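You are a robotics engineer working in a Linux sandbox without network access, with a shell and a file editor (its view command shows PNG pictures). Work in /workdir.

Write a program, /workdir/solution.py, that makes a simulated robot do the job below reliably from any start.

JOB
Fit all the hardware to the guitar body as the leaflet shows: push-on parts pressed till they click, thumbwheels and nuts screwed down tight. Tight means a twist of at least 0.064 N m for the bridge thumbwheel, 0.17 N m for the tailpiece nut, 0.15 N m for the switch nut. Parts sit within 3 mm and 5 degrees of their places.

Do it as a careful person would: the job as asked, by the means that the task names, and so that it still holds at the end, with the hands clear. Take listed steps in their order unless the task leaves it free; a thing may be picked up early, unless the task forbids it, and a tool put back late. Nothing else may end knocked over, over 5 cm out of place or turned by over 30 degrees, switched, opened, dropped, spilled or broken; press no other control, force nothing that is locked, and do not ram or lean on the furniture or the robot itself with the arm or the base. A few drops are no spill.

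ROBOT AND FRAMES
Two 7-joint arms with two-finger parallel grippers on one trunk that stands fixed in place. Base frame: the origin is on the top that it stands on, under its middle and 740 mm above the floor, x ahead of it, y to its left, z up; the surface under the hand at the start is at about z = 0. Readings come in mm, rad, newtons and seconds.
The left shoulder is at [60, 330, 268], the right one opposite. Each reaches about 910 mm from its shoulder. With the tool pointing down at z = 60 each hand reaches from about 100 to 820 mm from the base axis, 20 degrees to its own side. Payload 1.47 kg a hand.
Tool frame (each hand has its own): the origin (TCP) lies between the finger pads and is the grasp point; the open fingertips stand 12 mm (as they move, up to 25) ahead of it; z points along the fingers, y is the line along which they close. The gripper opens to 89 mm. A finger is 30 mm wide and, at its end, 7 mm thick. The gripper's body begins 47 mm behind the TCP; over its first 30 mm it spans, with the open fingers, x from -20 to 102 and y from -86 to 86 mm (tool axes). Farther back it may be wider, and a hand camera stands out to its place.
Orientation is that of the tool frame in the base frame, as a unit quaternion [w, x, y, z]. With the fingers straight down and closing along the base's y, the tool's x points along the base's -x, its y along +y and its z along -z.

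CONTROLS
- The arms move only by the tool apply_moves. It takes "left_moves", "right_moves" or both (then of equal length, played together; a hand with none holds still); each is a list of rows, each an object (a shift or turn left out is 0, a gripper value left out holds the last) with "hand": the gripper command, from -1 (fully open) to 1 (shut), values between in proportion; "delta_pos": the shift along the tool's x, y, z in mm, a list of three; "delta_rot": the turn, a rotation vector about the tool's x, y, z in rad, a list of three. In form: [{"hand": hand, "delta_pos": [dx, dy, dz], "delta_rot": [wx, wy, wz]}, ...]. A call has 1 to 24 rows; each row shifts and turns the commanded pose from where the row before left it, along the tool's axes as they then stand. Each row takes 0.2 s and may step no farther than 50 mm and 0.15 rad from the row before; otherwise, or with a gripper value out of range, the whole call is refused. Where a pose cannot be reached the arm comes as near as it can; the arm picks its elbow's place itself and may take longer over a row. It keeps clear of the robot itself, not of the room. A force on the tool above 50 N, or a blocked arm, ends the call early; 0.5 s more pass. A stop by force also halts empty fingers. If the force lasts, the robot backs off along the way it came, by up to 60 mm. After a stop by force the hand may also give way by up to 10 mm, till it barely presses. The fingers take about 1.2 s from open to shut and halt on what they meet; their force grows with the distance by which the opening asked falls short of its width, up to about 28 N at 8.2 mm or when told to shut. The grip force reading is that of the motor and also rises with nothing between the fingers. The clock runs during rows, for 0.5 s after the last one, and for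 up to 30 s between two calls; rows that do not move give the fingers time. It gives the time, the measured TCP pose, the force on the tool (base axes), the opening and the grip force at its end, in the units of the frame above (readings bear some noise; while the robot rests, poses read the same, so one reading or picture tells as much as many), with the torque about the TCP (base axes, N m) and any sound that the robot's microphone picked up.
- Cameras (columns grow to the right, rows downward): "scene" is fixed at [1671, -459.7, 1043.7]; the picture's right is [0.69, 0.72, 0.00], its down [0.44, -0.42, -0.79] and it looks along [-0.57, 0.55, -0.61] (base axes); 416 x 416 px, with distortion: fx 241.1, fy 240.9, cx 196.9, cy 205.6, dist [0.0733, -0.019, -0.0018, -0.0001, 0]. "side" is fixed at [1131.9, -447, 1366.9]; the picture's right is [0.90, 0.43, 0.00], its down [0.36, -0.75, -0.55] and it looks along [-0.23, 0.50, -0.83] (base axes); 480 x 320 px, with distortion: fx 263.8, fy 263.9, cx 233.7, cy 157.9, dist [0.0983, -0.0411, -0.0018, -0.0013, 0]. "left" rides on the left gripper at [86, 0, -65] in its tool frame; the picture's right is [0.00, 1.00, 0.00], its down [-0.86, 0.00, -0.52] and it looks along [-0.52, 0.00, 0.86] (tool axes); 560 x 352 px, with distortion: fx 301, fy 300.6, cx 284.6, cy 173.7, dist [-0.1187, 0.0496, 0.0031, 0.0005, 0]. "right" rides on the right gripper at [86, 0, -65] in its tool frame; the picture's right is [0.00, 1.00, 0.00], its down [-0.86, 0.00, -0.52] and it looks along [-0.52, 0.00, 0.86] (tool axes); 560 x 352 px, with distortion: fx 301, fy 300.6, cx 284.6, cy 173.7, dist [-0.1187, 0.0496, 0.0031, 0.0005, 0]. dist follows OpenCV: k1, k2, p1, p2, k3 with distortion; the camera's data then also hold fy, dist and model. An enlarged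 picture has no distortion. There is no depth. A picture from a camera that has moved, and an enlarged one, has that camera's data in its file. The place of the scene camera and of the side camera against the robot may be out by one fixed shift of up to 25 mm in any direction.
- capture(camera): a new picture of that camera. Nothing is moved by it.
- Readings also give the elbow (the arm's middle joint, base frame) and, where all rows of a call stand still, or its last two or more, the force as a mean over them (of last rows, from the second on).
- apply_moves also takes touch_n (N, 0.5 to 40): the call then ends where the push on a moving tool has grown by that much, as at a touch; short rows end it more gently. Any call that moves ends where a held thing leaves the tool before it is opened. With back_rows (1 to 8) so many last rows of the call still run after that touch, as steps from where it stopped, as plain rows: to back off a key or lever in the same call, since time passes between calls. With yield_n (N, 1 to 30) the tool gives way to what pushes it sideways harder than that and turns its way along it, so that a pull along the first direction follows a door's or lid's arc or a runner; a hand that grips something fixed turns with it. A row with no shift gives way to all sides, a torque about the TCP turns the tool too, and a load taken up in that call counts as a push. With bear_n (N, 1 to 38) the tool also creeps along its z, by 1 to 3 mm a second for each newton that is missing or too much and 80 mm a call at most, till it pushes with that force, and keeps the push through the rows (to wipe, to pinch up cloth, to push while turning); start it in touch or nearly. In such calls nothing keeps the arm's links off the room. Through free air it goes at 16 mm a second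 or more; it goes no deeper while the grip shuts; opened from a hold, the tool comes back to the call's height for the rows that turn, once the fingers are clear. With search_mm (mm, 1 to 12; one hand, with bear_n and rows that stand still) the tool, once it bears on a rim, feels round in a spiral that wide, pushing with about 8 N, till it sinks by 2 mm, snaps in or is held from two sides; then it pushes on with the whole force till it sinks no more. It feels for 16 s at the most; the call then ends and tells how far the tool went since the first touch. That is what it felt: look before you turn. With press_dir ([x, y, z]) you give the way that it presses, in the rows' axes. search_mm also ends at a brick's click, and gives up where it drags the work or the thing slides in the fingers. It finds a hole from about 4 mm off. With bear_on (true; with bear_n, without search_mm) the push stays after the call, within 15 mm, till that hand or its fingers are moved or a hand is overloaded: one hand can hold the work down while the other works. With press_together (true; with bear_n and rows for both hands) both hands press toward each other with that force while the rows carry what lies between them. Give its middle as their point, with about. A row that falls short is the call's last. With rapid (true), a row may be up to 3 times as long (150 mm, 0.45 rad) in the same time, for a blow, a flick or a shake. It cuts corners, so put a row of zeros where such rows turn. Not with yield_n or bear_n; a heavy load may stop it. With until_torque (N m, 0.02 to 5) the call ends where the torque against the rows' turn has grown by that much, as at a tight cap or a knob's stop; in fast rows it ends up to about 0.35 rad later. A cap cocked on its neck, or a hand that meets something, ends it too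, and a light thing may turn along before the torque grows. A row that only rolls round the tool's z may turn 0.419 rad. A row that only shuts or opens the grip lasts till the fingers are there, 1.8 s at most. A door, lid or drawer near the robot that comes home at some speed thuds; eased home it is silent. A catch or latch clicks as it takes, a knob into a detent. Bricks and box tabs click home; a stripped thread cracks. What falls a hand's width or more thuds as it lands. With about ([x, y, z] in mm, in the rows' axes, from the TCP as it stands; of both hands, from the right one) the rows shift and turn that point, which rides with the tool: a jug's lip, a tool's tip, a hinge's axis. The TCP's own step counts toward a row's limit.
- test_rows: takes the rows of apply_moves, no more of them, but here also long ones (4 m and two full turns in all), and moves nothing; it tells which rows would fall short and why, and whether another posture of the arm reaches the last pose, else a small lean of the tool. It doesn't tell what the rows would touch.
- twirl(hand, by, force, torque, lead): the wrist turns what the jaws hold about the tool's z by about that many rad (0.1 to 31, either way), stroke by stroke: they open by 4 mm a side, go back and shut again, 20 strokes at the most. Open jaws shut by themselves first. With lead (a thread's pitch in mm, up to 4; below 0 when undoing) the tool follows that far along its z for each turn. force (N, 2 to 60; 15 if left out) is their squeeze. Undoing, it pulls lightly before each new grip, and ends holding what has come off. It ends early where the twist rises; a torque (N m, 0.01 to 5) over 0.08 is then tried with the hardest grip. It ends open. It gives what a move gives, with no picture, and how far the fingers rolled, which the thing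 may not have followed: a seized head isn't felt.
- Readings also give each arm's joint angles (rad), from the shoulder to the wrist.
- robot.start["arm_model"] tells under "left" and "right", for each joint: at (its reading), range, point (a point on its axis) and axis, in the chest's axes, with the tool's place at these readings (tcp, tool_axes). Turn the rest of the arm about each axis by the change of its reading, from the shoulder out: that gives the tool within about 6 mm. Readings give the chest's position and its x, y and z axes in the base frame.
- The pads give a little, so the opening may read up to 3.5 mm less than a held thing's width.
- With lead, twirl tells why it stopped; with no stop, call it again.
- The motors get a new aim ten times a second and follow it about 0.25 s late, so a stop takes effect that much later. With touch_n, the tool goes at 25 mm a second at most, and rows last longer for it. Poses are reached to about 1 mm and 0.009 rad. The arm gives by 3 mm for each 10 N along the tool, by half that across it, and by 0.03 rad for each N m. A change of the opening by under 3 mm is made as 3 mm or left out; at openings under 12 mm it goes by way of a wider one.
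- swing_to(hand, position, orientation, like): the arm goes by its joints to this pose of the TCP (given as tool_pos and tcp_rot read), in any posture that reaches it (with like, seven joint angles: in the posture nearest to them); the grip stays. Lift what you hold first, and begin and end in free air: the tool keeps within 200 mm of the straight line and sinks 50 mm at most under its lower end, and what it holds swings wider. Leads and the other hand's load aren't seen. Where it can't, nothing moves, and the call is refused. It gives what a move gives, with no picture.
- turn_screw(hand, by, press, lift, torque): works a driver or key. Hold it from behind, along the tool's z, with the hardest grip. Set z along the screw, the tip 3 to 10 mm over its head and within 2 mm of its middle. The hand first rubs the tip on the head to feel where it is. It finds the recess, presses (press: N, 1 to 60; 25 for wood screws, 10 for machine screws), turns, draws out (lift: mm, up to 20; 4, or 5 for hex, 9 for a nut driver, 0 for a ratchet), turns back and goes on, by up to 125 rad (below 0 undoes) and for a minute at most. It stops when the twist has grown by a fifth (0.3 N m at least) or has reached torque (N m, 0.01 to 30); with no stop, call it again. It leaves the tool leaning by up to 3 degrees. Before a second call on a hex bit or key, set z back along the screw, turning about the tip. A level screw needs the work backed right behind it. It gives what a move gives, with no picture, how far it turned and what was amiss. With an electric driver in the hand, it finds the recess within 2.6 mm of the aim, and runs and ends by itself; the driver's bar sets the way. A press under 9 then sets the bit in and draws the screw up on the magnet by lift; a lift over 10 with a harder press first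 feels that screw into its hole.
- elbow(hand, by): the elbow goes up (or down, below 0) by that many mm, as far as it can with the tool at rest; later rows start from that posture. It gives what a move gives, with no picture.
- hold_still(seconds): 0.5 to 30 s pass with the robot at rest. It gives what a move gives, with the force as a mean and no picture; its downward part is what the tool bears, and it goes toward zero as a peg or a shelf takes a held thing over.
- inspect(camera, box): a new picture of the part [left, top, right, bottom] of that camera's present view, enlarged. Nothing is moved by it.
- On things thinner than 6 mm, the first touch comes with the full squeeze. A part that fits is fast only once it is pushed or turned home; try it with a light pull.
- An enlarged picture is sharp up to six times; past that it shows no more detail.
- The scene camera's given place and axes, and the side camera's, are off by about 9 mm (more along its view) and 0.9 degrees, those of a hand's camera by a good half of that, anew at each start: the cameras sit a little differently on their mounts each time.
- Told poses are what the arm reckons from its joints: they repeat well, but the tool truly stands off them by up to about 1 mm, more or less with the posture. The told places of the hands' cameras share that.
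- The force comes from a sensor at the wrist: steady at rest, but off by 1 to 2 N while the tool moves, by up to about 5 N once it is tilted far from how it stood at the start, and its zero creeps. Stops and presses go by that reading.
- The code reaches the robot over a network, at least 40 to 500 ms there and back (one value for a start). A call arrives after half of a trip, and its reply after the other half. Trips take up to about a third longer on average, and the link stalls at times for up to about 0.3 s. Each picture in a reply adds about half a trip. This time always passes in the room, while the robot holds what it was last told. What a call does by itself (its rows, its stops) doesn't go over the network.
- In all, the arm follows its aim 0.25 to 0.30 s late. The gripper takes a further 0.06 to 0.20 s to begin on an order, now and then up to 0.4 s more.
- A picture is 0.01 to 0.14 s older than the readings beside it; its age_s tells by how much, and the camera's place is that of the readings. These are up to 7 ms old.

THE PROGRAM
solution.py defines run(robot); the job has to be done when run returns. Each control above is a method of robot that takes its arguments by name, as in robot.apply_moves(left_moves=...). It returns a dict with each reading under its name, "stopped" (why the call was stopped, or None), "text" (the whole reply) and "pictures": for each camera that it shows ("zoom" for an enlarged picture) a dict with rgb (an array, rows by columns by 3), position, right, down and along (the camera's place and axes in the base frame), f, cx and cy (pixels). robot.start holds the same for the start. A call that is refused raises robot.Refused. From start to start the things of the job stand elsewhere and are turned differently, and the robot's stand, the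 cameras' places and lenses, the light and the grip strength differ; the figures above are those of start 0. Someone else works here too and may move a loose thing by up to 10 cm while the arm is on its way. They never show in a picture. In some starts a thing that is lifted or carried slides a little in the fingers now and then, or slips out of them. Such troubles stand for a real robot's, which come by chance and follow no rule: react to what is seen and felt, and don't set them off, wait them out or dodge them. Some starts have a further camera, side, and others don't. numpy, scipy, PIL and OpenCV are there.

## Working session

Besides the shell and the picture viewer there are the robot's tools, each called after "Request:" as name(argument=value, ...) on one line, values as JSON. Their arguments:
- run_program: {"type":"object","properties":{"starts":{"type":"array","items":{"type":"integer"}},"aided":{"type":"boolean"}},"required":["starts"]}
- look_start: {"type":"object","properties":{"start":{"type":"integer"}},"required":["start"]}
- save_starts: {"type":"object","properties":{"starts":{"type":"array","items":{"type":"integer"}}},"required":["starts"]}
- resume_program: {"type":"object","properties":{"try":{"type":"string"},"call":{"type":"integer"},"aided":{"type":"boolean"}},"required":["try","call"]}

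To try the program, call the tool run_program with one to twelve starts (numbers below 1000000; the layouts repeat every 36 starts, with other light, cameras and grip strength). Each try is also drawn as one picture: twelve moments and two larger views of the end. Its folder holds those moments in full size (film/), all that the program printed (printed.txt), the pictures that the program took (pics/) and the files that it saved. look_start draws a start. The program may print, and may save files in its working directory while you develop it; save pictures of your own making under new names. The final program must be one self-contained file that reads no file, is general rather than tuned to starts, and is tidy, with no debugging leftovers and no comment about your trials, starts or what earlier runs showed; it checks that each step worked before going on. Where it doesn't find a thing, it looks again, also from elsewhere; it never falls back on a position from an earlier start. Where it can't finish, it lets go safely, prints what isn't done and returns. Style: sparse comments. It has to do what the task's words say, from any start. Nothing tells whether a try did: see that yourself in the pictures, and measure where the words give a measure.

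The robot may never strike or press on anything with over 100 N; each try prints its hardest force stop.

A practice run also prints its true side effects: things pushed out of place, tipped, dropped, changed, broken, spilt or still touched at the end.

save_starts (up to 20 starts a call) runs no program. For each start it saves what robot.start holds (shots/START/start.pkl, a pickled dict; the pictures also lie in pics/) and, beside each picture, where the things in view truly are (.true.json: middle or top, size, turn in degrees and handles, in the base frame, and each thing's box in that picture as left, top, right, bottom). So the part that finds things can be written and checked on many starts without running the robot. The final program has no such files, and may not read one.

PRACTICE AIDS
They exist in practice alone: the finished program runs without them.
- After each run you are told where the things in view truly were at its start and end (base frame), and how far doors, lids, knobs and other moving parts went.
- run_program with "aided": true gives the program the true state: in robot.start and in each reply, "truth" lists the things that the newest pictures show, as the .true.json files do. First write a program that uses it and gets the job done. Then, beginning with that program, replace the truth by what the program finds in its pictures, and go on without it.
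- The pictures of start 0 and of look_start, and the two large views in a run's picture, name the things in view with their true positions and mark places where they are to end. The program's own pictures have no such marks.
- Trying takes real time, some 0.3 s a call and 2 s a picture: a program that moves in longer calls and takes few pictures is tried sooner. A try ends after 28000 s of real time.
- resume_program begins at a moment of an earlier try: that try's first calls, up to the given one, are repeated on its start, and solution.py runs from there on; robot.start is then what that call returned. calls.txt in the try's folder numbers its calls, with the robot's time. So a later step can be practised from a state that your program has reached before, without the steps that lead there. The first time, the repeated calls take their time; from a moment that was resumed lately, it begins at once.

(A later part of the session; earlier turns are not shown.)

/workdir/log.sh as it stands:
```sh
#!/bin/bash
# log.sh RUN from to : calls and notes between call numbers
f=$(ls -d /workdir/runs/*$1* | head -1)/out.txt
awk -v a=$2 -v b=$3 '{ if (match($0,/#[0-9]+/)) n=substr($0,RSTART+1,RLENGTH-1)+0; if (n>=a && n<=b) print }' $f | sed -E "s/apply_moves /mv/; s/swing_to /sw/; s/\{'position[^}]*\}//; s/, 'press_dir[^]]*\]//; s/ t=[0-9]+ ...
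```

```bash
cd /workdir; for s in 227 299; do echo "-- $s"; sed -n '/== switch tip/,/pull/p' runs/042_start$s/out.txt | grep "probe\|held\|pressed\|eased\|check\|pushed\|trouble\|pull" | head -24 | cut -c1-150; done; n=$(grep -m1 DROPPED runs/042_start296/out.txt | sed 's/#\([0-9]*\).*/\1/'); ./log.sh 042_start296 $n $((n+62)) | cut -c1-150
```

```text
-- 227
#159 held [ 1.76 -1.6  -0.68] -0.0 0.72 [-0.38 -1.56  2.8 ] 0.03 0.9
#162 probe [-3.64  1.65] off [-0.08  4.02] proud 2.2
#164 probe [0. 0.] off [-0.42 -0.35] proud 0.2
#167   eased -2.4
#176 pushed 39 heard True sank 5.0
#186 pressed 13 heard True proud 0.7
#190 check proud [ 0.03  0.06 -0.52] support 0.76 colour 1.0
#194 check proud [ 0.05  0.07 -0.28] support 0.73 colour 1.0
#199 pull None
-- 299
#199 held [ 0.4   1.34 -0.11] 0.0 0.88 [ 1.42  1.42 -0.8 ] 0.02 0.92
#202 probe [-3.4   2.11] off [-0.28  3.56] proud 3.7
#204 probe [0. 0.] off [-0.03 -0.29] proud 1.9
#208   eased -0.8
#223 pushed 39 heard False sank 4.8
#228 held [ 1.57 -0.55 -0.7 ] 0.0 0.79 [ 5.22 -0.36 -6.77] -0.08 0.86
#229 trouble the left hand finds no way to [467. -66. 348.]
#260 held [-0.22  1.37  0.13] 0.0 0.84 [ 1.17  1.45 -0.7 ] 0.04 0.89
#263 probe [-3.61  1.73] off [0.33 3.87] proud 3.4
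#265 probe [0. 0.] off [-0.41 -0.12] proud 1.6
#268   eased -1.0
#277 pushed 31 heard True sank 5.3
#286 pressed 13 heard True proud 1.0
#290 check proud [-0.01 -0.   -0.39] support 0.79 colour 1.0
#294 check proud [ 0.01  0.01 -0.46] support 0.77 colour 1.0
#299 pull None
 #346 mvr p=[513.2,-164.9,94.3] F=[-0.2,-1.1,0.6] w=30.1 
#346 DROPPED black knob (-98.80036229225801,0.8633309007817722) [ 518.49 -164.74 0. ]
 #347 mvr p=[513.2,-164.9,94.2] F=[-0.2,-1.0,0.5] w=36.9 
 #348 mvr p=[512.9,-164.9,114.4] F=[-0.4,-0.9,0.3] w=37.2 
#348 trouble forced drop
 #349 mvr p=[470.8,-182.3,206.5] F=[-0.2,-1.3,0.9] w=36.9 
#350 above [(0.82,([ 523.,-164.,47.])),(0.67,([ 524.,-163.,43.])),(0.64,([ 525.,-164.,39.]))]
#350 grip own 0.0 crowd 6.95 clash 2.84 strain 0.08 roll 1.23
 #351 mvr p=[471.1,-182.1,206.8] F=[-0.4,-1.0,0.9] w=32.9 
 #352 swr p=[522.2,-164.3,164.9] F=[0.0,-1.0,0.0] w=32.9 
 #353 mvr p=[523.7,-164.0,114.3] F=[0.1,-1.0,0.1] w=33.2 
#354 identify black knob 0.72 [0.27 0.22 0.31 0.4 0.29 0.26] [ 523.49 -163.99 51.5 ] tilt 0.0
#354 grip own 0.0 crowd 7.07 clash 4.66 strain 0.06 roll 1.09
 #355 mvr p=[523.6,-164.0,114.3] F=[0.0,-0.9,0.1] w=28.8 
 #356 mvr p=[523.7,-163.6,114.0] F=[0.1,-0.8,-0.3] w=29.1 
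 #357 mvr T p=[523.9,-163.0,87.1] F=[0.6,-0.7,0.7] w=28.8 STOP:row 11 touch 
 #358 mvr p=[523.7,-163.4,86.8] F=[-0.7,-1.2,6.6] w=29.1 
 #359 mvr p=[523.4,-163.4,87.1] F=[-0.2,-1.0,0.8] w=29.1 
#359 contact [ 517.43 -150.76 62.62] [11.71 -7.73 24.45] [-1.3 -0.5 5.9]
 #360 mvr p=[523.7,-163.7,107.8] F=[0.0,-0.7,-0.1] w=28.8 
 #361 mvr p=[523.7,-163.7,108.0] F=[0.0,-0.4,-0.2] w=0.0 g=22.4 
 #362 mvr p=[523.8,-163.4,107.7] F=[0.2,-0.8,-0.2] w=0.0 g=22.3 
 #363 mvr T p=[523.2,-164.0,85.2] F=[0.3,-0.8,0.1] w=0.0 g=22.2 STOP:row 9 touch 
 #364 mvr p=[523.9,-164.3,85.2] F=[0.1,-0.2,4.9] w=0.0 g=22.2 
 #365 mvr {'touch_n': 15} p=[504.5,-165.1,85.2] F=[1.5,-1.3,6.7] w=0.0 g=22.3 
#365 dragged [-20. 0. 0.] [ 1.5 -1.3 6.7]
 #366 mvr p=[503.8,-164.7,111.2] F=[-0.2,-0.6,0.0] w=0.0 g=22.3 
#366 trouble something is in the way of the fingers at the black knob
 #367 mvr p=[503.8,-164.7,111.1] F=[0.0,-0.6,0.0] w=8.1 
 #368 mvr p=[503.6,-164.7,114.3] F=[0.2,-0.6,0.0] w=8.1 
 #369 mvr p=[503.4,-164.6,164.5] F=[0.1,-0.7,0.1] w=8.1 
 #370 swr p=[463.6,-182.2,208.0] F=[-0.6,-1.0,1.0] w=8.1 
#371 above [(0.83,([ 515.,-164.,48.])),(0.63,([ 515.,-163.,63.])),(0.63,([ 514.,-163.,49.]))]
#371 grip own 0.0 crowd 6.87 clash 2.24 strain 0.07 roll 1.22
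 #372 mvr p=[464.1,-181.9,208.0] F=[-0.6,-1.2,1.0] w=32.9 
 #373 swr p=[515.6,-163.9,165.7] F=[-0.3,-0.7,0.1] w=32.9 
 #374 mvr p=[515.2,-164.7,114.1] F=[0.1,-0.6,0.2] w=32.9 
#375 identify black knob 0.63 [0.27 0.21 0.3 0.35 0.28 0.22] [ 514.75 -163.46 51.5 ] tilt 0.0
#375 grip own 0.0 crowd 6.99 clash 3.0 strain 0.07 roll 1.22
 #376 mvr p=[515.1,-164.5,114.1] F=[-0.1,-0.8,0.2] w=28.8 
 #377 mvr p=[514.5,-163.4,113.9] F=[-0.1,-0.8,0.1] w=28.8 
 #378 mvr T p=[514.3,-163.4,87.2] F=[0.3,-0.7,0.9] w=28.8 STOP:row 11 touch 
 #379 mvr p=[514.9,-163.2,87.0] F=[-0.7,-0.7,7.8] w=29.1 
 #380 mvr p=[514.5,-163.1,87.3] F=[0.3,-0.6,0.5] w=28.8 
#380 contact [ 507.7 -141.66 62.72] [21.35 -6.86 24.64] [-1. 0. 6.9]
 #381 mvr p=[514.1,-163.6,108.0] F=[0.2,-0.4,0.1] w=28.8 
 #382 mvr p=[514.3,-163.6,108.0] F=[0.3,-0.5,-0.1] w=0.0 g=22.6 
 #383 mvr p=[515.2,-163.3,108.4] F=[0.4,-0.6,0.0] w=0.0 g=22.1 
 #384 mvr T p=[515.0,-163.2,85.2] F=[0.4,-0.5,0.3] w=0.0 g=22.6 STOP:row 10 touch 
 #385 mvr p=[515.0,-163.1,85.1] F=[-1.0,-1.1,5.6] w=0.0 g=22.1 
 #386 mvr {'touch_n': 15} p=[506.3,-163.4,85.3] F=[0.3,-0.6,0.3] w=0.0 g=22.6 STOP:row 6 touch 
#386 dragged [-16. 0. 0.] [ 0.3 -0.6 0.3]
 #387 mvr p=[506.5,-163.8,114.1] F=[0.1,-0.7,-0.1] w=0.0 g=23.1 
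#387 trouble something is in the way of the fingers at the black knob
 #388 mvr p=[506.4,-163.9,164.5] F=[0.1,-0.2,0.0] w=0.0 g=22.2 
 #389 swr p=[457.1,-181.5,207.8] F=[-0.3,-0.8,0.9] w=0.0 g=22.7 
#390 above [(0.85,([ 511.,-163.,49.])),(0.66,([ 513.,-161.,46.])),(0.61,([ 512.,-163.,44.]))]
#390 grip own 0.0 crowd 7.1 clash 3.56 strain 0.07 roll 1.22
 #391 mvr p=[458.0,-181.3,208.1] F=[-0.4,-1.0,1.0] w=32.9 
 #392 swr p=[511.9,-163.5,165.3] F=[0.4,-0.7,0.1] w=32.9 
 #393 mvr p=[511.4,-163.0,113.7] F=[0.2,-0.6,0.3] w=32.9 
#394 identify black knob 0.73 [0.29 0.21 0.34 0.4 0.31 0.28] [ 511.35 -163.59 51.5 ] tilt 0.0
#394 grip own 0.0 crowd 7.23 clash 3.01 strain 0.07 roll 1.22
 #395 mvr p=[511.4,-163.0,114.1] F=[0.2,-0.6,0.0] w=28.8 
 #396 mvr p=[511.9,-163.3,113.9] F=[0.1,-0.8,-0.1] w=28.8 
 #397 mvr T p=[511.8,-163.8,87.2] F=[0.2,-0.5,0.5] w=28.8 STOP:row 11 touch 
 #398 mvr p=[512.1,-163.8,86.7] F=[0.2,-1.2,6.4] w=29.1 
 #399 mvr p=[511.4,-163.9,87.1] F=[-0.2,-1.2,2.7] w=28.8 
 #400 mvr p=[511.3,-163.9,87.2] F=[0.3,-0.7,1.0] w=28.8 
#400 contact [ 530.44 -152.42 62.72] [11.71 19.08 24.43] [ 0. -0.7 5.9]
 #401 mvr p=[511.0,-163.2,108.4] F=[0.1,-0.4,-0.2] w=28.8 
 #402 mvr p=[511.1,-163.8,108.5] F=[0.1,-0.5,-0.1] w=0.0 g=22.7 
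 #403 mvr p=[511.3,-163.1,108.2] F=[0.1,-0.5,-0.1] w=0.0 g=22.3 
 #404 mvr T p=[511.7,-163.8,85.3] F=[0.1,-0.6,0.8] w=0.0 g=22.3 STOP:row 10 touch 
 #405 mvr p=[511.9,-163.7,85.2] F=[-0.4,-1.1,5.7] w=0.0 g=22.0 
 #406 mvr {'touch_n': 15} p=[463.5,-163.9,82.0] F=[0.1,-0.5,0.2] w=0.0 g=22.5 
#406 dragged [-48. 0. 0.] [ 0.1 -0.5 0.2]
 #407 mvr p=[463.4,-164.1,114.5] F=[0.3,-0.5,0.2] w=0.0 g=23.1 
#407 trouble something is in the way of the fingers at the black knob
 #408 mvr p=[462.9,-164.0,164.6] F=[0.5,-0.4,0.3] w=0.0 g=22.5 
```

```bash
cd /workdir; ls; wc -l src/*.py; ls runs | tail -30; df -h . | tail -1
```

```text
__pycache__
dev
ed.py
fp.py
log.sh
mk.sh
nt.sh
pic.py
pics
runs
shots
show.py
solution.py
src
start0
tmp
  281 src/10_vision.py
  235 src/20_hand.py
  165 src/30_models.py
  260 src/40_finding.py
  690 src/50_job.py
   12 src/90_run.py
 1643 total
038_start233
038_start234
038_start237
038_start279
039_start227
040_start280
040_start281
040_start282
040_start283
040_start284
040_start285
040_start286
040_start287
040_start288
040_start289
040_start290
040_start291
041_start227
042_start227
042_start281
042_start291
042_start292
042_start293
042_start294
042_start295
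042_start296
042_start297
042_start298
042_start299
042_start300
/dev/vda        252G  3.1G   79G   4% /
```

```bash
cd /workdir; cat src/50_job.py
```

```text
# ---------------------------------------------------------------- the job

STATIONS = [(x, y) for y in (-360, 0, 360) for x in (410, 600)]
RELAYS, STRIP = ((-10, 84), (38, 80)), (21, 0)  # bare places on the guitar's top where a part can be set down
CLEAR, LOOSE = 88, 46  # the heights that clear everything on the guitar and beside it
GAP = 6.5  # how much wider than a part the fingers come down
AROUND = np.arange(24) * math.pi / 12
PROBES = raised(np.r_[[[0, 0]], circle(1.2, n=6)[[0, 3, 1, 4, 2, 5]], circle(2.3, n=9)], 0)


class Lost(Exception):
    pass


def grip_at(at, yaw, width, pitch=0.):
    """The tool's pose that has the fingertips at that point; their lower corner, if it is pitched."""
    R = down(yaw, pitch)
    return Pose(at - R @ [-15.5 * np.sign(pitch), 0, tip_depth(width)], R)


def lying_frame(kind, pose):
    """A level frame under a part that lies on its side, with x along its length."""
    along, middle = (pose.R[:, 0], kind.base / 2 * Z) if kind.period else (pose.R[:, 2], kind.middle)
    return flat(*pose(middle)[:2], kind.bottom(pose), heading(along))


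def corner_grip(pose):
    """Takes the lying switch tip by the corner of the pads, so that pitching the hand stands it up."""
    return lying_frame(TIP, pose) @ grip_at([10, 0, 0.3], math.pi, TIP.width, -0.38)


def grips(kind, pose):
    """How far the fingers may stop short, and the ways to take the part: cost, the tool's pose and the width."""
    frame, width, hold, spare = pose, kind.width, kind.hold, 3.5 + max(0, -kind.hold)
    yaws, step = (0, math.pi) if kind.period or lying(pose) else AROUND, 11 if kind.period else 5.5
    if kind is GUARD:
        ways = [(x, math.pi) for x in (20, 26, 32, 38)] + [(x, 0) for x in (35, 41)]
        return spare, [((x - 20) / 15, pose @ grip_at([x, -5.7, hold], yaw, width, 0.42), width) for x, yaw in ways]
    if kind is WASHER and upright(pose) and abs(pose.p[2] - PEG) > 4:  # level pads ride up over it, their corners don't
        return spare, [(0, pose @ grip_at(hold * Z, yaw, width, 0.3), width) for yaw in yaws]
    if kind in PICKUPS and not upright(pose):
        frame, width, hold, spare = lying_frame(kind, pose) @ flat(0, 0, 0, math.pi / 2), 70, 6, 6
        if not lying(pose):
            return spare, [(0, frame @ grip_at(turn(yaw * Z) @ [-17, 0, 1], yaw, width, -0.3), width) for yaw in yaws]
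    elif kind in (TAILPIECE, BRIDGE) and lying(pose):
        frame, width, hold = lying_frame(kind, pose), kind.base, kind.width - 4
    elif not kind.period and lying(pose):
        frame, hold, spare = lying_frame(kind, pose), 2, max(3.5, width / 2 - 4)
    elif not upright(pose):
        frames = [flat(*pose(kind.middle)[:2], kind.bottom(pose), yaw) for yaw in yaws]
        return spare, [(0, frame @ grip_at([-19, 0, 1], 0, width, -0.3), width) for frame in frames]
    ways = [(0.15 * i * i, frame @ grip_at(turn(yaw * Z) @ [i * step, 0, hold], yaw, width), width)
            for yaw in yaws for i in (0, 1, -1, 2, -2)]
    if kind is RING:  # by one end, with a finger inside, to take it to where there is room
        ways += [(3, frame @ grip_at([x, 0, hold], yaw + math.pi / 2, 10.2), 10.2) for yaw in yaws for x in (41, -41)]
    return spare, ways


def clutter(view, kind, pose):
    """A measure of what else shows where the fingers of a grip would come down."""
    chart = Chart(view, pose(kind.middle), kind.radius + 45, pose(kind.middle)[2])
    own = cv2.fillConvexPoly(np.zeros(chart.edges.shape, np.uint8),
                             cv2.convexHull(chart.cast(pose(kind.points)).round().astype(np.int32)), 1)
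    foreign = (chart.edges > 0.45) & (cv2.dilate(own, np.ones((5, 5))) == 0)
    points, strength = chart.grid[foreign], (chart.edges[foreign] - 0.45) / 0.5

    def measure(grip, width):
        x, y = np.abs((points - grip([0, 0, 20])) @ turn(heading(grip.R[:, 1]) * Z))[:, [1, 0]].T
        under = ((20 - x) / 4).clip(0, 1) * ((width / 2 + 21 - y) / 9).clip(0, 1) * (y > width / 2 - 2)
        return (strength * under).sum() / 40

    return measure


def by_leaflet(point):
    return point[0] < 320 and abs(point[1]) < 230


def clash(points, tool, *widths):
    """How deep the points would stand in the fingers at these openings."""
    points = tool.inverse()(points)
    return max((1.5 - (points @ planes[:, :3].T + planes[:, 3]).max(1)).max(initial=0)
               for planes in (finger(side, width) for side in (1, -1) for width in widths))


def way_out(point, walls, radius):
    """The level shift that takes a thing of that radius from the point to more room, without meeting the walls."""
    lengths = np.arange(0, 49, 4)
    shifts = raised(circle(1, n=24), 0)[:, None] * lengths[:, None]
    room = KDTree(np.r_[walls, [point + 999]][:, :2]).query((point + shifts)[..., :2])[0].clip(0, radius + 16)
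    squeeze = (min(radius, room[0, 0]) - np.minimum.accumulate(room, 1)).clip(0)
    return shifts.reshape(-1, 3)[(room - 5 * squeeze - 0.1 * np.abs(lengths - 16) - 99 * (lengths < 12)).argmax()]


class Job:
    def __init__(self, robot):
        self.robot = robot
        self.hands = Hand(robot, 'right'), Hand(robot, 'left')
        self.guitar, self.fitted, self.unsure = None, [], []
        self.first, self.patches, self.hint = {}, [], None
        self.emptied, self.doubted, self.shunned, self.snags, self.put_by = [], [], [], [], []

    def use(self, hand):
        for other in self.hands:
            if other is not hand:
                other.park()
        return hand

    def hand_for(self, point, then=None):
        """The hand that reaches the point best; if both do, the one that reaches `then` best."""
        able = [hand for hand in self.hands if hand.reaches(point) and point[1] * hand.side > -140]
        goal = then if then is not None and able else point
        return self.use(min(able or self.hands, key=lambda hand: distance(hand.shoulder, goal)))

    # ---- looking

    def begin(self):
        self.park()
        for hand in self.hands:
            for attempt in range(3):
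                if attempt or self.guitar is None:
                    self.guitar = rough_guitar([View(self.robot.capture(camera='scene')['pictures']['scene'])])
                guitar = calibrate(self.use(hand), self.guitar(TOP * Z))
                if guitar:
                    self.guitar = guitar
                    break
            else:
                raise Lost('the guitar body was not found')
            for station in STATIONS:
                if self.hands[station[1] > 0] is hand:
                    self.patches += self.scan(station) * (station[1] != 0)

    def scan(self, station, shift=0, pitch=0.45):
        """The patches in two pictures round the station."""
        hand, middle, patches = self.use(self.hands[station[1] > 0]), np.add([*station, 4], [shift, 2 * shift, 0]), []
        hand.travel(hand.facing(middle, down(math.pi, pitch), 400))
        for centre in middle + np.outer([-105, 105], Y):
            view = self.covered(hand.zoom(centre + raised(oblong(250, 300), 0), 3), hand, self.fitted)
            first = self.first.setdefault(tuple(centre), view)
            for spot in (centre[:2] + [x, y] for x in (-55, 55) for y in (-105, 0, 105)):
                levels = self.levels([*spot, 0], 50)
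                patches += [Patch(view, first, np.r_[spot, z]) for z in (8, TOP) if z in levels]
        return patches

    def find_guitar(self, hand):
        for yaw in (0, -0.7, 0.7):
            centre = self.guitar(TOP * Z)
            self.use(hand).travel(hand.facing(centre, down(math.pi + yaw, 0.45), 400))
            view = self.covered(hand.look(), hand, [])
            pose, support = align(GUITAR, [view], rough_guitar([view]), [15, 15, 0, 0, 0, 5], (24, 16, 10, 6, 3))
            note('find guitar', pose.p, round(support, 2))
            if support > 0.45:
                self.guitar = pose
                return
        raise Lost('the guitar body is not to be seen')

    def covered(self, view, hand, seats):
        view.covers = view.covers + [(self.guitar @ seat.pose, seat.kind.planes, 1.5) for seat in seats]
        if hand.load:
            view.covers.append((hand.pose @ hand.held, hand.load.planes, 2.5))
        return view

    def sight_guitar(self, hand, views, seats):
        """The guitar's pose as this arm reckons it from where it stands, or None if it isn't where it was."""
        views = [self.covered(copy.copy(view), hand, seats) for view in views]
        moved, _ = align(GUITAR, views[:1], self.guitar, [5, 5, 0, 0, 0, 2], (24, 12, 6))
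        pose, support = max((align(GUITAR, views, start, [2, 2, 0.3, 0, 0, 1], (8, 4, 3))
                             for start in (moved, self.guitar)), key=lambda f: f[1])
        note('guitar', pose.p, round(math.degrees(heading(pose.R[:, 0])), 2), 'support', round(support, 2))
        if support > 0.5:
            self.guitar = flat(*pose.p[:2], 0, heading(pose.R[:, 0]))
            return pose

    def sight_load(self, hand, view):
        """Checks how the part sits in the fingers."""
        kind, axes = hand.load, turn((heading(hand.pose.R[:, 1]) - math.pi / 2) * Z)
        pose, spin = hand.pose @ hand.held, 2 * (kind is GUARD)

        def best(starts, spread, reaches):
            return max((align(kind.shape, [view], pose.nudged(np.r_[axes @ [x, 0, z], axes @ [0, pitch, 0]]),
                              spread, reaches, axes) for x, z, pitch in starts), key=lambda f: f[1])

        sunk, support = best([(0, 0, 0), (0, -5, 0)], [0.25, 1, 4, 0, 0.3, spin], (12, 6, 3))
        swung, better = best([(x, z, pitch) for x, z in ((0, 0), (0, -5), (5, 0), (-5, 0)) for pitch in (0, 20, -20)],
                             [4, 1, 4, 0, 8, spin], (20, 10, 5, 3))
        note('held', *[x for q, s in ((sunk, support), (swung, better)) for x in ((q.p - pose.p) @ hand.pose.R, round(turn_vector(q.R @ pose.R.T) @ hand.pose.R[:, 1], 2), round(s, 2))])
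        moved = apart(swung, sunk) > 3 and better > support + (0.05 if kind.period else 0.12)
        hand.held = hand.pose.inverse() @ (swung if moved else sunk)
        if max(support, better) < 0.4:
            raise Trouble(f'the {kind.name} does not sit well in the fingers')

    def inside(self, point):
        """How far the point is within the guitar's outline."""
        return cv2.pointPolygonTest(BODY.astype(np.float32), self.guitar.inverse()(point)[:2].tolist(), True)

    def levels(self, point, margin):
        """The heights at which something may lie near the point."""
        inside = self.inside(point)
        return BENCH_LEVELS * (inside < margin) + GUITAR_LEVELS * (inside > -margin)

    def free(self, kind, point):
        """Whether a loose part of that kind may be at this point."""
        local = self.guitar.inverse()(point)
        taken = [seat.pose.p for seat in self.fitted if seat.kind in [kind] + lookalikes(kind)]
        return (point[0] < 720 and abs(point[1]) < 600 and (point[0] > 288 or abs(point[1]) > 230)
                and all(distance(local[:2], place[:2]) > 9 for place in taken))

    def leads(self, kind):
        """Places to look at, the likeliest first, with the ways that the part may lie there and guesses at it."""
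        hint, self.hint = self.hint, None
        if hint is not None:
            yield hint, kind.rolls, []
            for station in sorted(STATIONS, key=lambda station: distance(station, hint[:2]))[:3]:
                yield from self.ranked(kind, self.scan(station), kind.rolls, [], 2, 0.7)
        yield from self.ranked(kind, self.patches, (0, 90) if kind in (TIP, BRIDGE) else (0,), self.emptied, 6)
        for shift, pitch in ((0, 0.45), (-15, 0.25), (20, 0.1)):
            self.find_guitar(self.hands[0])
            self.patches = [patch for station in STATIONS for patch in self.scan(station, shift, pitch)]
            self.emptied = []
            yield from self.ranked(kind, self.patches, kind.rolls, [], 8)

    def ranked(self, kind, patches, rolls, passed, count, least=0.33):
        def near(spot, others):
            return sum(distance(spot[:2], other[:2]) < 15 for other in others)

        doubted, chosen = [spot for other, spot in self.doubted if other is kind], []
        found = [(merit - 0.15 * near(pose(kind.middle), doubted) - 0.15 * by_leaflet(pose.p), pose, eye)
                 for merit, pose, eye in sightings(kind, patches, rolls)]
        for merit, pose, eye in sorted(found, key=lambda f: -f[0]):
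            spot = pose(kind.middle) - kind.middle
            if merit > least and len(chosen) < count and self.free(kind, spot) and not near(spot, passed + chosen):
                chosen.append(spot)
                note('lead', kind.name, spot, round(merit, 2))
                yield spot, rolls, [slid(kind, pose, eye, level) for level in self.levels(spot, 35)]

    def find(self, seat):
        for spot, rolls, guesses in self.leads(seat.kind):
            found = self.examine(seat, spot, rolls, guesses)
            if found:
                return found
            self.doubted.append((seat.kind, spot))
        raise Lost(f'no loose {seat.kind.name} is to be seen')

    def examine(self, seat, spot, rolls, guesses):
        """Looks at the spot from above and from a slant; gives the hand, the part's pose and the view from above."""
        kind, hand = seat.kind, self.hand_for(spot, self.guitar(seat.pose.p))
        hand.travel(hand.facing(spot, down(hand.azimuth(spot) + math.pi, 0.45), 260 + 1.2 * max(0, 420 - spot[0])))
        above = hand.zoom(spot + raised(circle(kind.radius + 40), 0), 0)
        masked = self.covered(copy.copy(above), hand, self.fitted)
        overhang = [(washer, WASHER.planes, 1.) for washer in washer_near(above, kind, spot)]
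        masked.covers += overhang
        rated = [found for found in candidates(kind, masked, spot, 25, rolls, guesses) if self.free(kind, found[1].p)]
        note('above', [(round(m, 2), p(kind.middle).round()) for m, p in rated[:3]])
        guesses = []
        for merit, pose in rated:
            if merit > max(0.3, rated[0][0] - 0.25) and not any(alike(pose, guess) for guess in guesses):
                guesses.append(pose)
        for _ in range(2):
            if not guesses:
                break
            middle = guesses[0](kind.middle)
            here = [guess for guess in guesses if distance(guess(kind.middle)[:2], middle[:2]) < 10]
            guesses = [guess for guess in guesses if guess not in here]
            grip, width, _ = self.choose_grip(hand, kind, here[0], above)
            hand.open_to(width + 10)
            hand.travel(self.lookout(hand, middle, plumb(grip), self.obstacles(kind, here[0], above)))
            slanted = self.covered(hand.zoom(middle + raised(circle(kind.radius + 15), 0), 0), hand, self.fitted)
            slanted.covers += overhang
            pose = identify(kind, [masked, slanted], here[:6], self.levels(middle, 20))
            if pose:
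                return hand, pose, above

    def lookout(self, hand, point, R, known):
< truncated lines 276-387 >
...t_by if distance(spot[:2], pose(kind.middle)[:2]) > 30]
        relay = min(RELAYS, key=lambda at: sum(distance(self.guitar([*at, TOP]), spot) < 24 for spot in left))
        if kind.period and (upright(pose) or kind not in PICKUPS):
            spot, yaw, roll = (STRIP, math.pi / 2, 0.7 * np.sign(pose.R[2, 1])) if lying(pose) else (relay, 0, 0)
            ways = [(0, self.guitar @ flat(*spot, TOP, yaw + half) @ kind.resting(roll)) for half in (0, math.pi)]
        else:
            axis = unit(held.R[:, 2] * [1, 0, 1])
            held = Pose(held(kind.middle) - axis * kind.height / 2, np.c_[Y, np.cross(axis, Y), axis])
            rolls = {0: 0, 0.55: 20 if kind is TIP else 0.5, math.pi / 2: 3, 1.8: 4, 2: 4.5}
            ways = [(cost, self.guitar @ flat(*relay, TOP, yaw) @ kind.resting(way * roll))
                    for roll, cost in rolls.items() for way in (1, -1) for yaw in AROUND[::12 if kind.period else 1]]
        tips, rated = raised(oblong(31, 1), tip_depth(kind.width)), []
        for cost, rest in ways:
            tool = rest @ held.inverse()
            if tool.R[2, 2] < 0 and -0.5 < tool.R[2, 0] < 0.89:
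                cost += hand.strain(corner_grip(rest)) if lying(rest) else 0  # the grip that will stand it up
                rated.append((cost + hand.strain(tool) + max(0, TOP - tool(tips)[:, 2].min()) / 5, tool))
        return min(rated, key=lambda r: r[0], default=(99, None))

    def set_down(self, hand):
        kind, pose = hand.load, hand.pose @ hand.held
        tool = self.stand(hand, kind, pose, hand.held)[1]
        if not tool:
            raise Trouble(f'the {kind.name} cannot be set down as it is held')
        self.carry(hand, tool)
        if not self.sight_guitar(hand, [hand.look()], self.fitted):
            self.find_guitar(hand)
        tool = self.stand(hand, kind, pose, hand.held)[1]
        if apart(hand.pose, Pose([*tool.p[:2], hand.pose.p[2]], tool.R)) > 8:
            self.carry(hand, tool)
        hand.go(tool.shifted(12 * Z))
        hand.feel(tool.shifted(-3 * Z))
        hand.bear(0.5)
        note('set down', kind.bottom(hand.pose @ hand.held))
        self.hint = np.r_[(hand.pose @ hand.held)(kind.middle)[:2], TOP]
        self.put_by.append(self.hint)
        self.release(hand)
        hand.go(hand.pose.shifted(-22 * hand.pose.R[:, 2] * (kind.period > 0 and lying(pose))), step=4)
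        hand.rise(CLEAR + 35 - hand.pose.p[2])

    def release(self, hand):
        hand.open_to(hand.width + 7)
        hand.load = None

    def placing(self, hand, seat):
        """The seat's pose in the guitar's frame, turned as suits the hand."""
        back = hand.held.inverse()
        spots = [seat.pose @ flat(0, 0, 0, yaw) for yaw in np.arange(0, 6.2, seat.kind.period or math.pi / 12)]
        return min(spots, key=lambda spot: hand.strain(self.guitar @ spot @ back))

    def can_fit(self, hand, seat):
        tool = self.guitar @ self.placing(hand, seat) @ hand.held.inverse()
        nearer = hand.side * self.guitar(seat.pose.p)[1] >= 0
        lean = {TIP: 1.35, GUARD: 0.6, WASHER: 0.6}.get(seat.kind, 0.3)
        slack = 45 if nearer or seat.kind is GUARD else -10
        across = hand.span > seat.kind.width / 2
        return across and -tool.R[2, 2] > math.cos(lean) and hand.stretch(tool) < REACH + slack

    def fetch(self, seat):
        """Gets the part into a hand that can fit it, by way of the guitar's top if need be."""
        for _ in range(4):
            hand, pose, view = self.find(seat)
            self.pick(hand, seat.kind, pose, view)
            if self.can_fit(hand, seat):
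                return hand
            self.set_down(hand)
        raise Trouble(f'no grip on the {seat.kind.name} suits its place')

    # ---- fitting

    def insert(self, hand, seat):
        """Puts the held part onto its post; gives the seat's pose as this arm reckons it."""
        kind, spot, guitar = seat.kind, self.placing(hand, seat), self.guitar

        def tool(z):
            return guitar @ spot.shifted((z - seat.home) * Z) @ hand.held.inverse()

        for attempt in range(4):
            self.carry(hand, tool(CLEAR))
            both = np.r_[(hand.pose @ hand.held)(kind.points), (guitar @ spot)(kind.points)]
            views = [hand.look(), hand.zoom(both, 10)]
            self.sight_load(hand, views[1])
            if not self.can_fit(hand, seat):
                raise Trouble(f'the {kind.name} has turned in the fingers')
            guitar = self.sight_guitar(hand, views, self.fitted)
            if not guitar:
                self.find_guitar(hand)
                guitar = self.guitar
            if apart(hand.pose, tool(CLEAR)) > 15:
                continue
            # The switch tip would stand only loosely on its lever, so it is pushed home while it is held.
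            if self.probe(hand, seat, tool(0), guitar.p[2]) and (kind is not TIP or self.push(hand) or attempt > 1):
                return guitar @ spot
        raise Trouble(f'the {kind.name} does not go onto its post')

    def probe(self, hand, seat, base, level):
        """Feels round till the part sinks onto its post. The tool's pose `base` puts it at the guitar's `level`."""
        def height():
            return seat.kind.bottom(hand.pose @ hand.held) - level

        def lower(offset):
            if hand.go(hand.pose.shifted(max(0, top + 2 - height()) * Z), base.shifted(offset + (top + 3) * Z)):
                raise Trouble(f'the {seat.kind.name} was stopped above its post')
            hand.feel(base.shifted(offset + (seat.home - 2) * Z))
            note('probe', offset[:2], 'off', ((hand.pose.p - base.p) @ turn(heading(hand.pose.R[:, 1]) * Z - math.pi / 2 * Z))[:2] * [-1, 1], 'proud', round(height() - seat.rests, 1))

        top, goal, hand.heard = seat.meets, seat.rests + 2, False
        hand.go(base.shifted((top + 9) * Z))
        if top - seat.rests < 6:  # it sinks so little that the post's top has to be felt first
            lower(4 * base.R[:, 1])
            hand.bear(0)
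            if seat.kind is TIP:  # what it hangs lower than it seemed, it is farther along the line of sight
                sight = hand.pose(hand.held.p) - hand.pose(CAMERA.p)
                base = base.shifted(np.clip(height() - top, -3, 5) * (sight / sight[2] - Z))
            top, goal = max(top, height()), height() - 1.5
        for offset in PROBES:
            lower(offset)
            before = math.inf
            while goal - 0.5 < height() < before - 1 and not hand.heard:
                before = height()
                hand.bear(12 if seat.kind is TIP else 6)
                if goal - 0.5 < height() < before - 1:
                    hand.bear(0)
                    hand.feel(hand.pose.shifted((seat.home - 2 - height()) * Z))
                note('  eased', round(height() - seat.rests, 1))
            lowest = height()
            hand.bear(0)
            if abs(hand.width - hand.span) > 4:
                raise Trouble(f'the {seat.kind.name} slipped from the fingers')
            if min(lowest, height()) < max(goal, (2 * seat.rests + seat.meets) / 3) or hand.heard:
                return True
        return False

    def push(self, hand):
        """Pushes the held part down till it clicks; gives whether it did."""
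        floor = hand.pose.p[2] - 11
        for force in (10, 17, 24, 31, 39):
            if hand.heard or hand.pose.p[2] < floor or hand.bear(force):
                break
        note('pushed', force, 'heard', hand.heard, 'sank', round(floor + 11 - hand.pose.p[2], 1))
        hand.bear(1)
        return hand.heard

    def screw(self, hand, seat, place, proud):
        """Turns the part down till the twist is reached."""
        kind = seat.kind

        def effort(yaw):
            return hand.strain(Pose(place.p, down(yaw))) + apart(hand.pose, Pose(hand.pose.p, down(yaw))) / 200

        yaw = min(np.arange(0, 6.2, 0.1), key=effort)
        grip = grip_at(place.p + (proud + kind.hold) * Z, yaw, kind.width)
        hand.open_to(kind.width + 7)
        hand.glide(grip.shifted(max(0, hand.pose.p[2] - grip.p[2]) * Z))
        hand.feel(grip, 3)
        hand.shut()
        if abs(hand.width - kind.width) > 4:
            return False
        hand.bear(4)
        left = 2 * math.pi * (proud + 2.5)
        while left > 1:
            reply = self.robot.twirl(hand=hand.name, by=min(left, 25), force=20, torque=seat.torque, lead=1)
            stopped = hand.read(reply)
            if stopped:
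                return 'torque' in stopped
            left -= max(1, reply['fingers rolled'])
        return False

    def press(self, hand, seat, place, proud):
        """Pushes the part home with the fingertips; gives whether it clicked, if it is to, and how proud it feels."""
        kind = seat.kind
        gap = {RING: 42, WASHER: 17}.get(kind, 0)
        yaws = heading(place.R[:, 0]) + np.arange(0, 6.2, math.pi if kind.period else math.pi / 12)
        tool = min((grip_at(place(kind.height * Z), yaw, gap) for yaw in yaws), key=hand.strain)
        hand.glide(tool.shifted(max(proud + 15, hand.pose.p[2] - tool.p[2]) * Z))
        hand.open_to(gap)
        if hand.feel(tool.shifted((proud + 6) * Z), 5) or not hand.feel(tool.shifted(-4 * Z)):
            return False, math.inf
        for force in (13, 23, 33, 40) if seat.clicks else (9,):
            if hand.bear(force) or hand.heard:
                break
        note('pressed', force, 'heard', hand.heard, 'proud', round(hand.pose.p[2] - tool.p[2], 1))
        hand.bear(0)
        return hand.heard or not seat.clicks, hand.pose.p[2] - tool.p[2]

    def withdraw(self, hand, seat):
        hand.rise(max(CLEAR + 26, seat.rests + seat.kind.height + 50) - hand.pose.p[2])

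    def check(self, hand, seat):
        """The seat's pose and how far the part stands proud of it, as seen; None if the part isn't there."""
        self.withdraw(hand, seat)
        hand.open_to(60)
        view = hand.look()
        guitar = self.sight_guitar(hand, [view], self.fitted + [seat])
        if not guitar:
            self.find_guitar(hand)
            guitar, view = self.guitar, hand.zoom((self.guitar @ seat.pose)(seat.kind.points), 20)
        place = guitar @ seat.pose
        if seat.kind is RING:
            self.covered(view, hand, [s for s in self.fitted if s.kind is not RING])
        pose, support = max((align(seat.kind.shape, [view], place.shifted(z * Z), [0.1, 0.1, 3, 0, 0, 0], (6, 3))
                             for z in (0, 4, 8)), key=lambda f: f[1])
        note('check', 'proud', (pose.p - place.p), 'support', round(support, 2), 'colour', round(seat.kind.likeness([view], pose), 2))
        return (place, pose.p[2] - place.p[2]) if support > 0.45 else None

    def fit_part(self, seat):
        hand = self.fetch(seat)
        place = self.insert(hand, seat)
        proud = seat.kind.bottom(hand.pose @ hand.held) - place.p[2]
        self.release(hand)
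        self.hint = np.r_[place.p[:2], TOP]
        if not self.fasten(hand, seat, place, proud):
            self.unsure.append(seat)
        self.fitted.append(seat)
        self.hint, self.shunned = None, []

    def fasten(self, hand, seat, place, proud):
        """Screws or presses the part down; gives whether it is felt and seen to be home."""
        heard = hand.heard
        for _ in range(3):
            felt = math.inf
            if seat.torque:
                if not hand.reaches(place.p, 70):  # far across, the upper arm would sink onto the leaflet's stand
                    hand, place = self.change_hands(hand, seat, place)
                fast = self.screw(hand, seat, place, max(0, proud))
            elif not seat.clicks and proud < 2:
                fast = True
            else:
                if not hand.reaches(place.p):
                    hand, place = self.change_hands(hand, seat, place)
                self.withdraw(hand, seat)
                hand.heard = heard
                fast, felt = self.press(hand, seat, place, max(0, proud))
                heard = hand.heard
            seen = self.check(hand, seat)
            if not seen and not (fast and (seat.torque or seat.clicks)):
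                raise Trouble(f'the {seat.kind.name} is not on its place')
            place, proud = seen or (place, 0)
            if fast and min(proud, felt + 1) < 2.5:
                return True
        return False

    def revisit(self, seat):
        """Presses a part once more: a loose part that lay on it may be gone by now."""
        try:
            hand, place = self.come_over(seat, self.guitar @ seat.pose)
            hand.heard = False
            if self.fasten(hand, seat, place, 2):
                self.unsure.remove(seat)
        except Trouble as trouble:
            print(f'Leaving it: {trouble}.')
            self.recover()

    def change_hands(self, hand, seat, place):
        if hand.side * place.p[1] >= 0:
            return hand, place
        self.withdraw(hand, seat)
        return self.come_over(seat, place)

    def come_over(self, seat, place):
        """Brings the nearer hand over the seat; gives it, and the seat's pose as its arm reckons it."""
        hand = self.hand_for(place.p)
        hand.travel(Pose([*place.p[:2], CLEAR + 26], down(hand.azimuth(place.p) + math.pi)))
        return hand, (self.check(hand, seat) or [place])[0]

    def recover(self):
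        """Leaves both hands empty and clear."""
        for hand in self.hands:
            if hand.load and abs(hand.width - hand.span) < 4:
                try:
                    self.set_down(hand)
                except (Lost, Trouble) as trouble:
                    print(f'Letting go: {trouble}.')
                    hand.feel(hand.pose.shifted(-hand.load.bottom(hand.pose @ hand.held) * Z), 3)
            if hand.load:
                point = (hand.pose @ hand.held).p
                self.hint, hand.load = np.r_[point[:2], TOP if self.inside(point) > 0 else 4], None
            if hand.pose.p[2] < CLEAR + 26:
                hand.open_to(hand.width + 7)
                hand.rise(CLEAR + 26 - hand.pose.p[2])

    def park(self):
        for hand in self.hands:
            hand.park()

    def work(self, seats):
        self.begin()
        for seat in seats:
            note('==', seat.kind.name, seat.pose.p)
            for attempt in range(14):
                try:
                    self.fit_part(seat)
                    break
                except Trouble as trouble:
                    print(f'Trying again: {trouble}.')
                    self.recover()
                if attempt % 5 == 4 and self.hint is not None:
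                    self.doubted += [(seat.kind, self.hint)] * 2
                    self.hint = None
            else:
                raise Lost(f'the {seat.kind.name} could not be fitted')
            for earlier in self.fitted[-3:-1]:
                if earlier in self.unsure and earlier.clicks:
                    self.revisit(earlier)
```

```bash
cd /workdir; sed -n 274,392p src/50_job.py
```

```text
    def lookout(self, hand, point, R, known):
        """The tool's pose for a slanted look at the point: turned as R, unless the known things then hide it."""
        def cost(tool):
            sight = unit(tool(CAMERA.p) - point)
            hiding = ((known - point) @ sight > 6) & (np.linalg.norm(np.cross(known - point, sight), axis=1) < 5)
            return hiding.any() * 6 + (distance(tool.R, R) > 0.1) * (1 + hand.strain(tool) + distance(tool.R, R) / 4)

        return min((hand.eased(Pose([*point[:2], CLEAR + 26], turn(yaw * Z) @ R)) for yaw in AROUND[::3]), key=cost)

    # ---- handling

    def obstacles(self, kind, pose, view):
        """Points of what is known to stand near the part."""
        known = [self.guitar(SOLID)] + [(self.guitar @ seat.pose)(seat.kind.shape.P) for seat in self.fitted]
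        known += [washer(WASHER.shape.P) for washer in washer_near(view, kind, pose.p)]
        known = np.concatenate(known + [snag + raised(circle(2.5), 1) for snag in self.snags])
        return known[np.linalg.norm(known - pose.p, axis=1) < 90]

    def choose_grip(self, hand, kind, pose, view):
        spare, ways = grips(kind, pose)
        bare = any(distance(pose(kind.middle), self.guitar([*spot, TOP + 7])) < 22 for spot in (*RELAYS, STRIP))
        if bare and kind is TIP and lying(pose):
            ways.append((-3, corner_grip(pose), TIP.width))
        crowding, known = clutter(view, kind, pose), self.obstacles(kind, pose, view)

        def cost(way):
            own, grip, width = way
            onward = 0 if upright(pose) else self.stand(hand, kind, pose, grip.inverse() @ pose)[0]
            failed = sum(math.exp(-(apart(grip, other) / 25) ** 2) for other in self.shunned)
            obstacles = 0 if bare else crowding(grip, width) + 2 * clash(known, grip, width, width + GAP)
            return own + obstacles + hand.strain(grip) + onward * (own >= 0) + 2 * failed

        own, grip, width = min(ways, key=cost)
        note('grip', 'own', round(own, 2), 'crowd', round(crowding(grip, width), 2), 'clash', round(clash(known, grip, width, width + GAP), 2), 'strain', round(hand.strain(grip), 2), 'roll', round(hand.roll(grip), 2))
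        return grip, width, spare

    def pick(self, hand, kind, pose, view):
        grip, width, spare = self.choose_grip(hand, kind, pose, view)
        self.hint = pose(kind.middle) - kind.middle
        self.shunned += [grip, grip @ flat(0, 0, 0, math.pi)]
        if hand.stretch(grip) > REACH + 45:
            raise Trouble(f'the {kind.name} is hard to reach')
        hand.open_to(width + GAP)
        hand.glide(Pose([*grip.p[:2], max(hand.pose.p[2], grip.p[2] + 30)], grip.R))
        if self.inside(grip.p) < -60:
            hand.go(Pose([*grip.p[:2], max(LOOSE + 28, grip.p[2] + 15)], grip.R))
        if hand.feel(grip, 3):
            hand.bear(0)
            if hand.pose.p[2] - grip.p[2] > spare:
                self.draw_clear(hand, kind, pose, view)
                raise Trouble(f'something is in the way of the fingers at the {kind.name}')
            if kind.hold < 0:
                hand.bear(7)
            else:
                hand.rise(0.5 + tip_depth(width) - tip_depth(hand.width))
        hand.shut()
        if not -2.6 < hand.width - width < 5:
            raise Trouble(f'the {kind.name} was not gripped')
        reached = grip @ Pose(grip.inverse()(hand.pose.p) * [1, 0, 1])
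        hand.load, hand.span, hand.held = kind, hand.width, reached.inverse() @ pose
        self.shunned, self.snags = self.shunned[:-2], []
        self.put_by = [spot for spot in self.put_by if distance(spot[:2], self.hint[:2]) > 30]
        self.emptied += [self.hint] * (self.inside(pose.p) < 0)
        for washer in washer_near(view, kind, pose.p):
            away = min((pose(kind.shape.P) - washer.p) * [1, 1, 0], key=np.linalg.norm)
            note('overhang', away)
            hand.go(hand.pose.shifted(unit(away) * max(0, WASHER.radius + 5 - np.linalg.norm(away)) + 0.5 * Z), step=3)

    def draw_clear(self, hand, kind, pose, view):
        """Moves the part away from what a finger stands on: with that finger if it reaches it, else from above."""
        self.snags.append(hand.contact())
        top = np.r_[pose(kind.middle)[:2], pose(kind.points)[:, 2].max()]
        if self.snags[-1][2] < top[2] - 2:
            away = 17 * np.sign((top - self.snags[-1]) @ hand.pose.R[:, 1]) * hand.pose.R[:, 1]
            hand.go(hand.pose.shifted(away + 0.3 * Z), step=2, touch_n=15)
        else:
            known = self.obstacles(kind, pose, view)
            away = way_out(top, known[known[:, 2] > kind.bottom(pose) + 2], min(kind.radius, kind.width / 2))
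            known = known[known[:, 2] > top[2] - 3]
            known = np.concatenate([known - share * away for share in (0, 0.5, 1)])
            tool = min((grip_at(top + turn(yaw * Z) @ [x, y, 0], yaw, 0)
                        for yaw in AROUND for x in (0, 7, -7, 14, -14) for y in (0, 5, -5)),
                       key=lambda tool: clash(known, tool, 0) + hand.strain(tool) + distance(tool.p[:2], top[:2]) / 10)
            hand.rise(CLEAR + 20 - hand.pose.p[2])
            hand.shut()
            hand.glide(Pose([*tool.p[:2], hand.pose.p[2]], tool.R))
            if hand.feel(tool.shifted(-4 * Z), 3):
                hand.bear(5)
                hand.go(hand.pose.shifted(away), step=2, touch_n=15)
                note('dragged', away, hand.force)
            hand.rise(CLEAR + 26 - hand.pose.p[2])
        self.hint = self.hint + 0.6 * away

    def carry(self, hand, goal):
        """Lifts the part clear and takes it to above the tool's pose `goal`."""
        def above(tool):
            return tool.shifted((CLEAR - hand.load.bottom(tool @ hand.held)) * Z)

        if distance(hand.pose.R[2], goal.R[2]) > 0.5:  # it travels upright and leans only when it is there
            for tool in (hand.pose, Pose(hand.pose.p, plumb(hand.pose)), Pose(goal.p, plumb(goal)), goal):
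                hand.glide(above(tool).shifted(20 * Z))
        else:
            hand.glide(above(hand.pose))
        hand.glide(above(goal))
        if abs(hand.width - hand.span) > 4:
            raise Trouble(f'the {hand.load.name} slipped from the fingers')

    def stand(self, hand, kind, pose, held):
        """The best way to set a part down on the guitar's top, as its cost and the tool's pose.

        One on its head is tipped onto its side; one on its side till it will fall on its foot, or else
        turned for a better grip."""
        left = [spot for spot in self.put_by if distance(spot[:2], pose(kind.middle)[:2]) > 30]
        relay = min(RELAYS, key=lambda at: sum(distance(self.guitar([*at, TOP]), spot) < 24 for spot in left))
        if kind.period and (upright(pose) or kind not in PICKUPS):
            spot, yaw, roll = (STRIP, math.pi / 2, 0.7 * np.sign(pose.R[2, 1])) if lying(pose) else (relay, 0, 0)
            ways = [(0, self.guitar @ flat(*spot, TOP, yaw + half) @ kind.resting(roll)) for half in (0, math.pi)]
        else:
```

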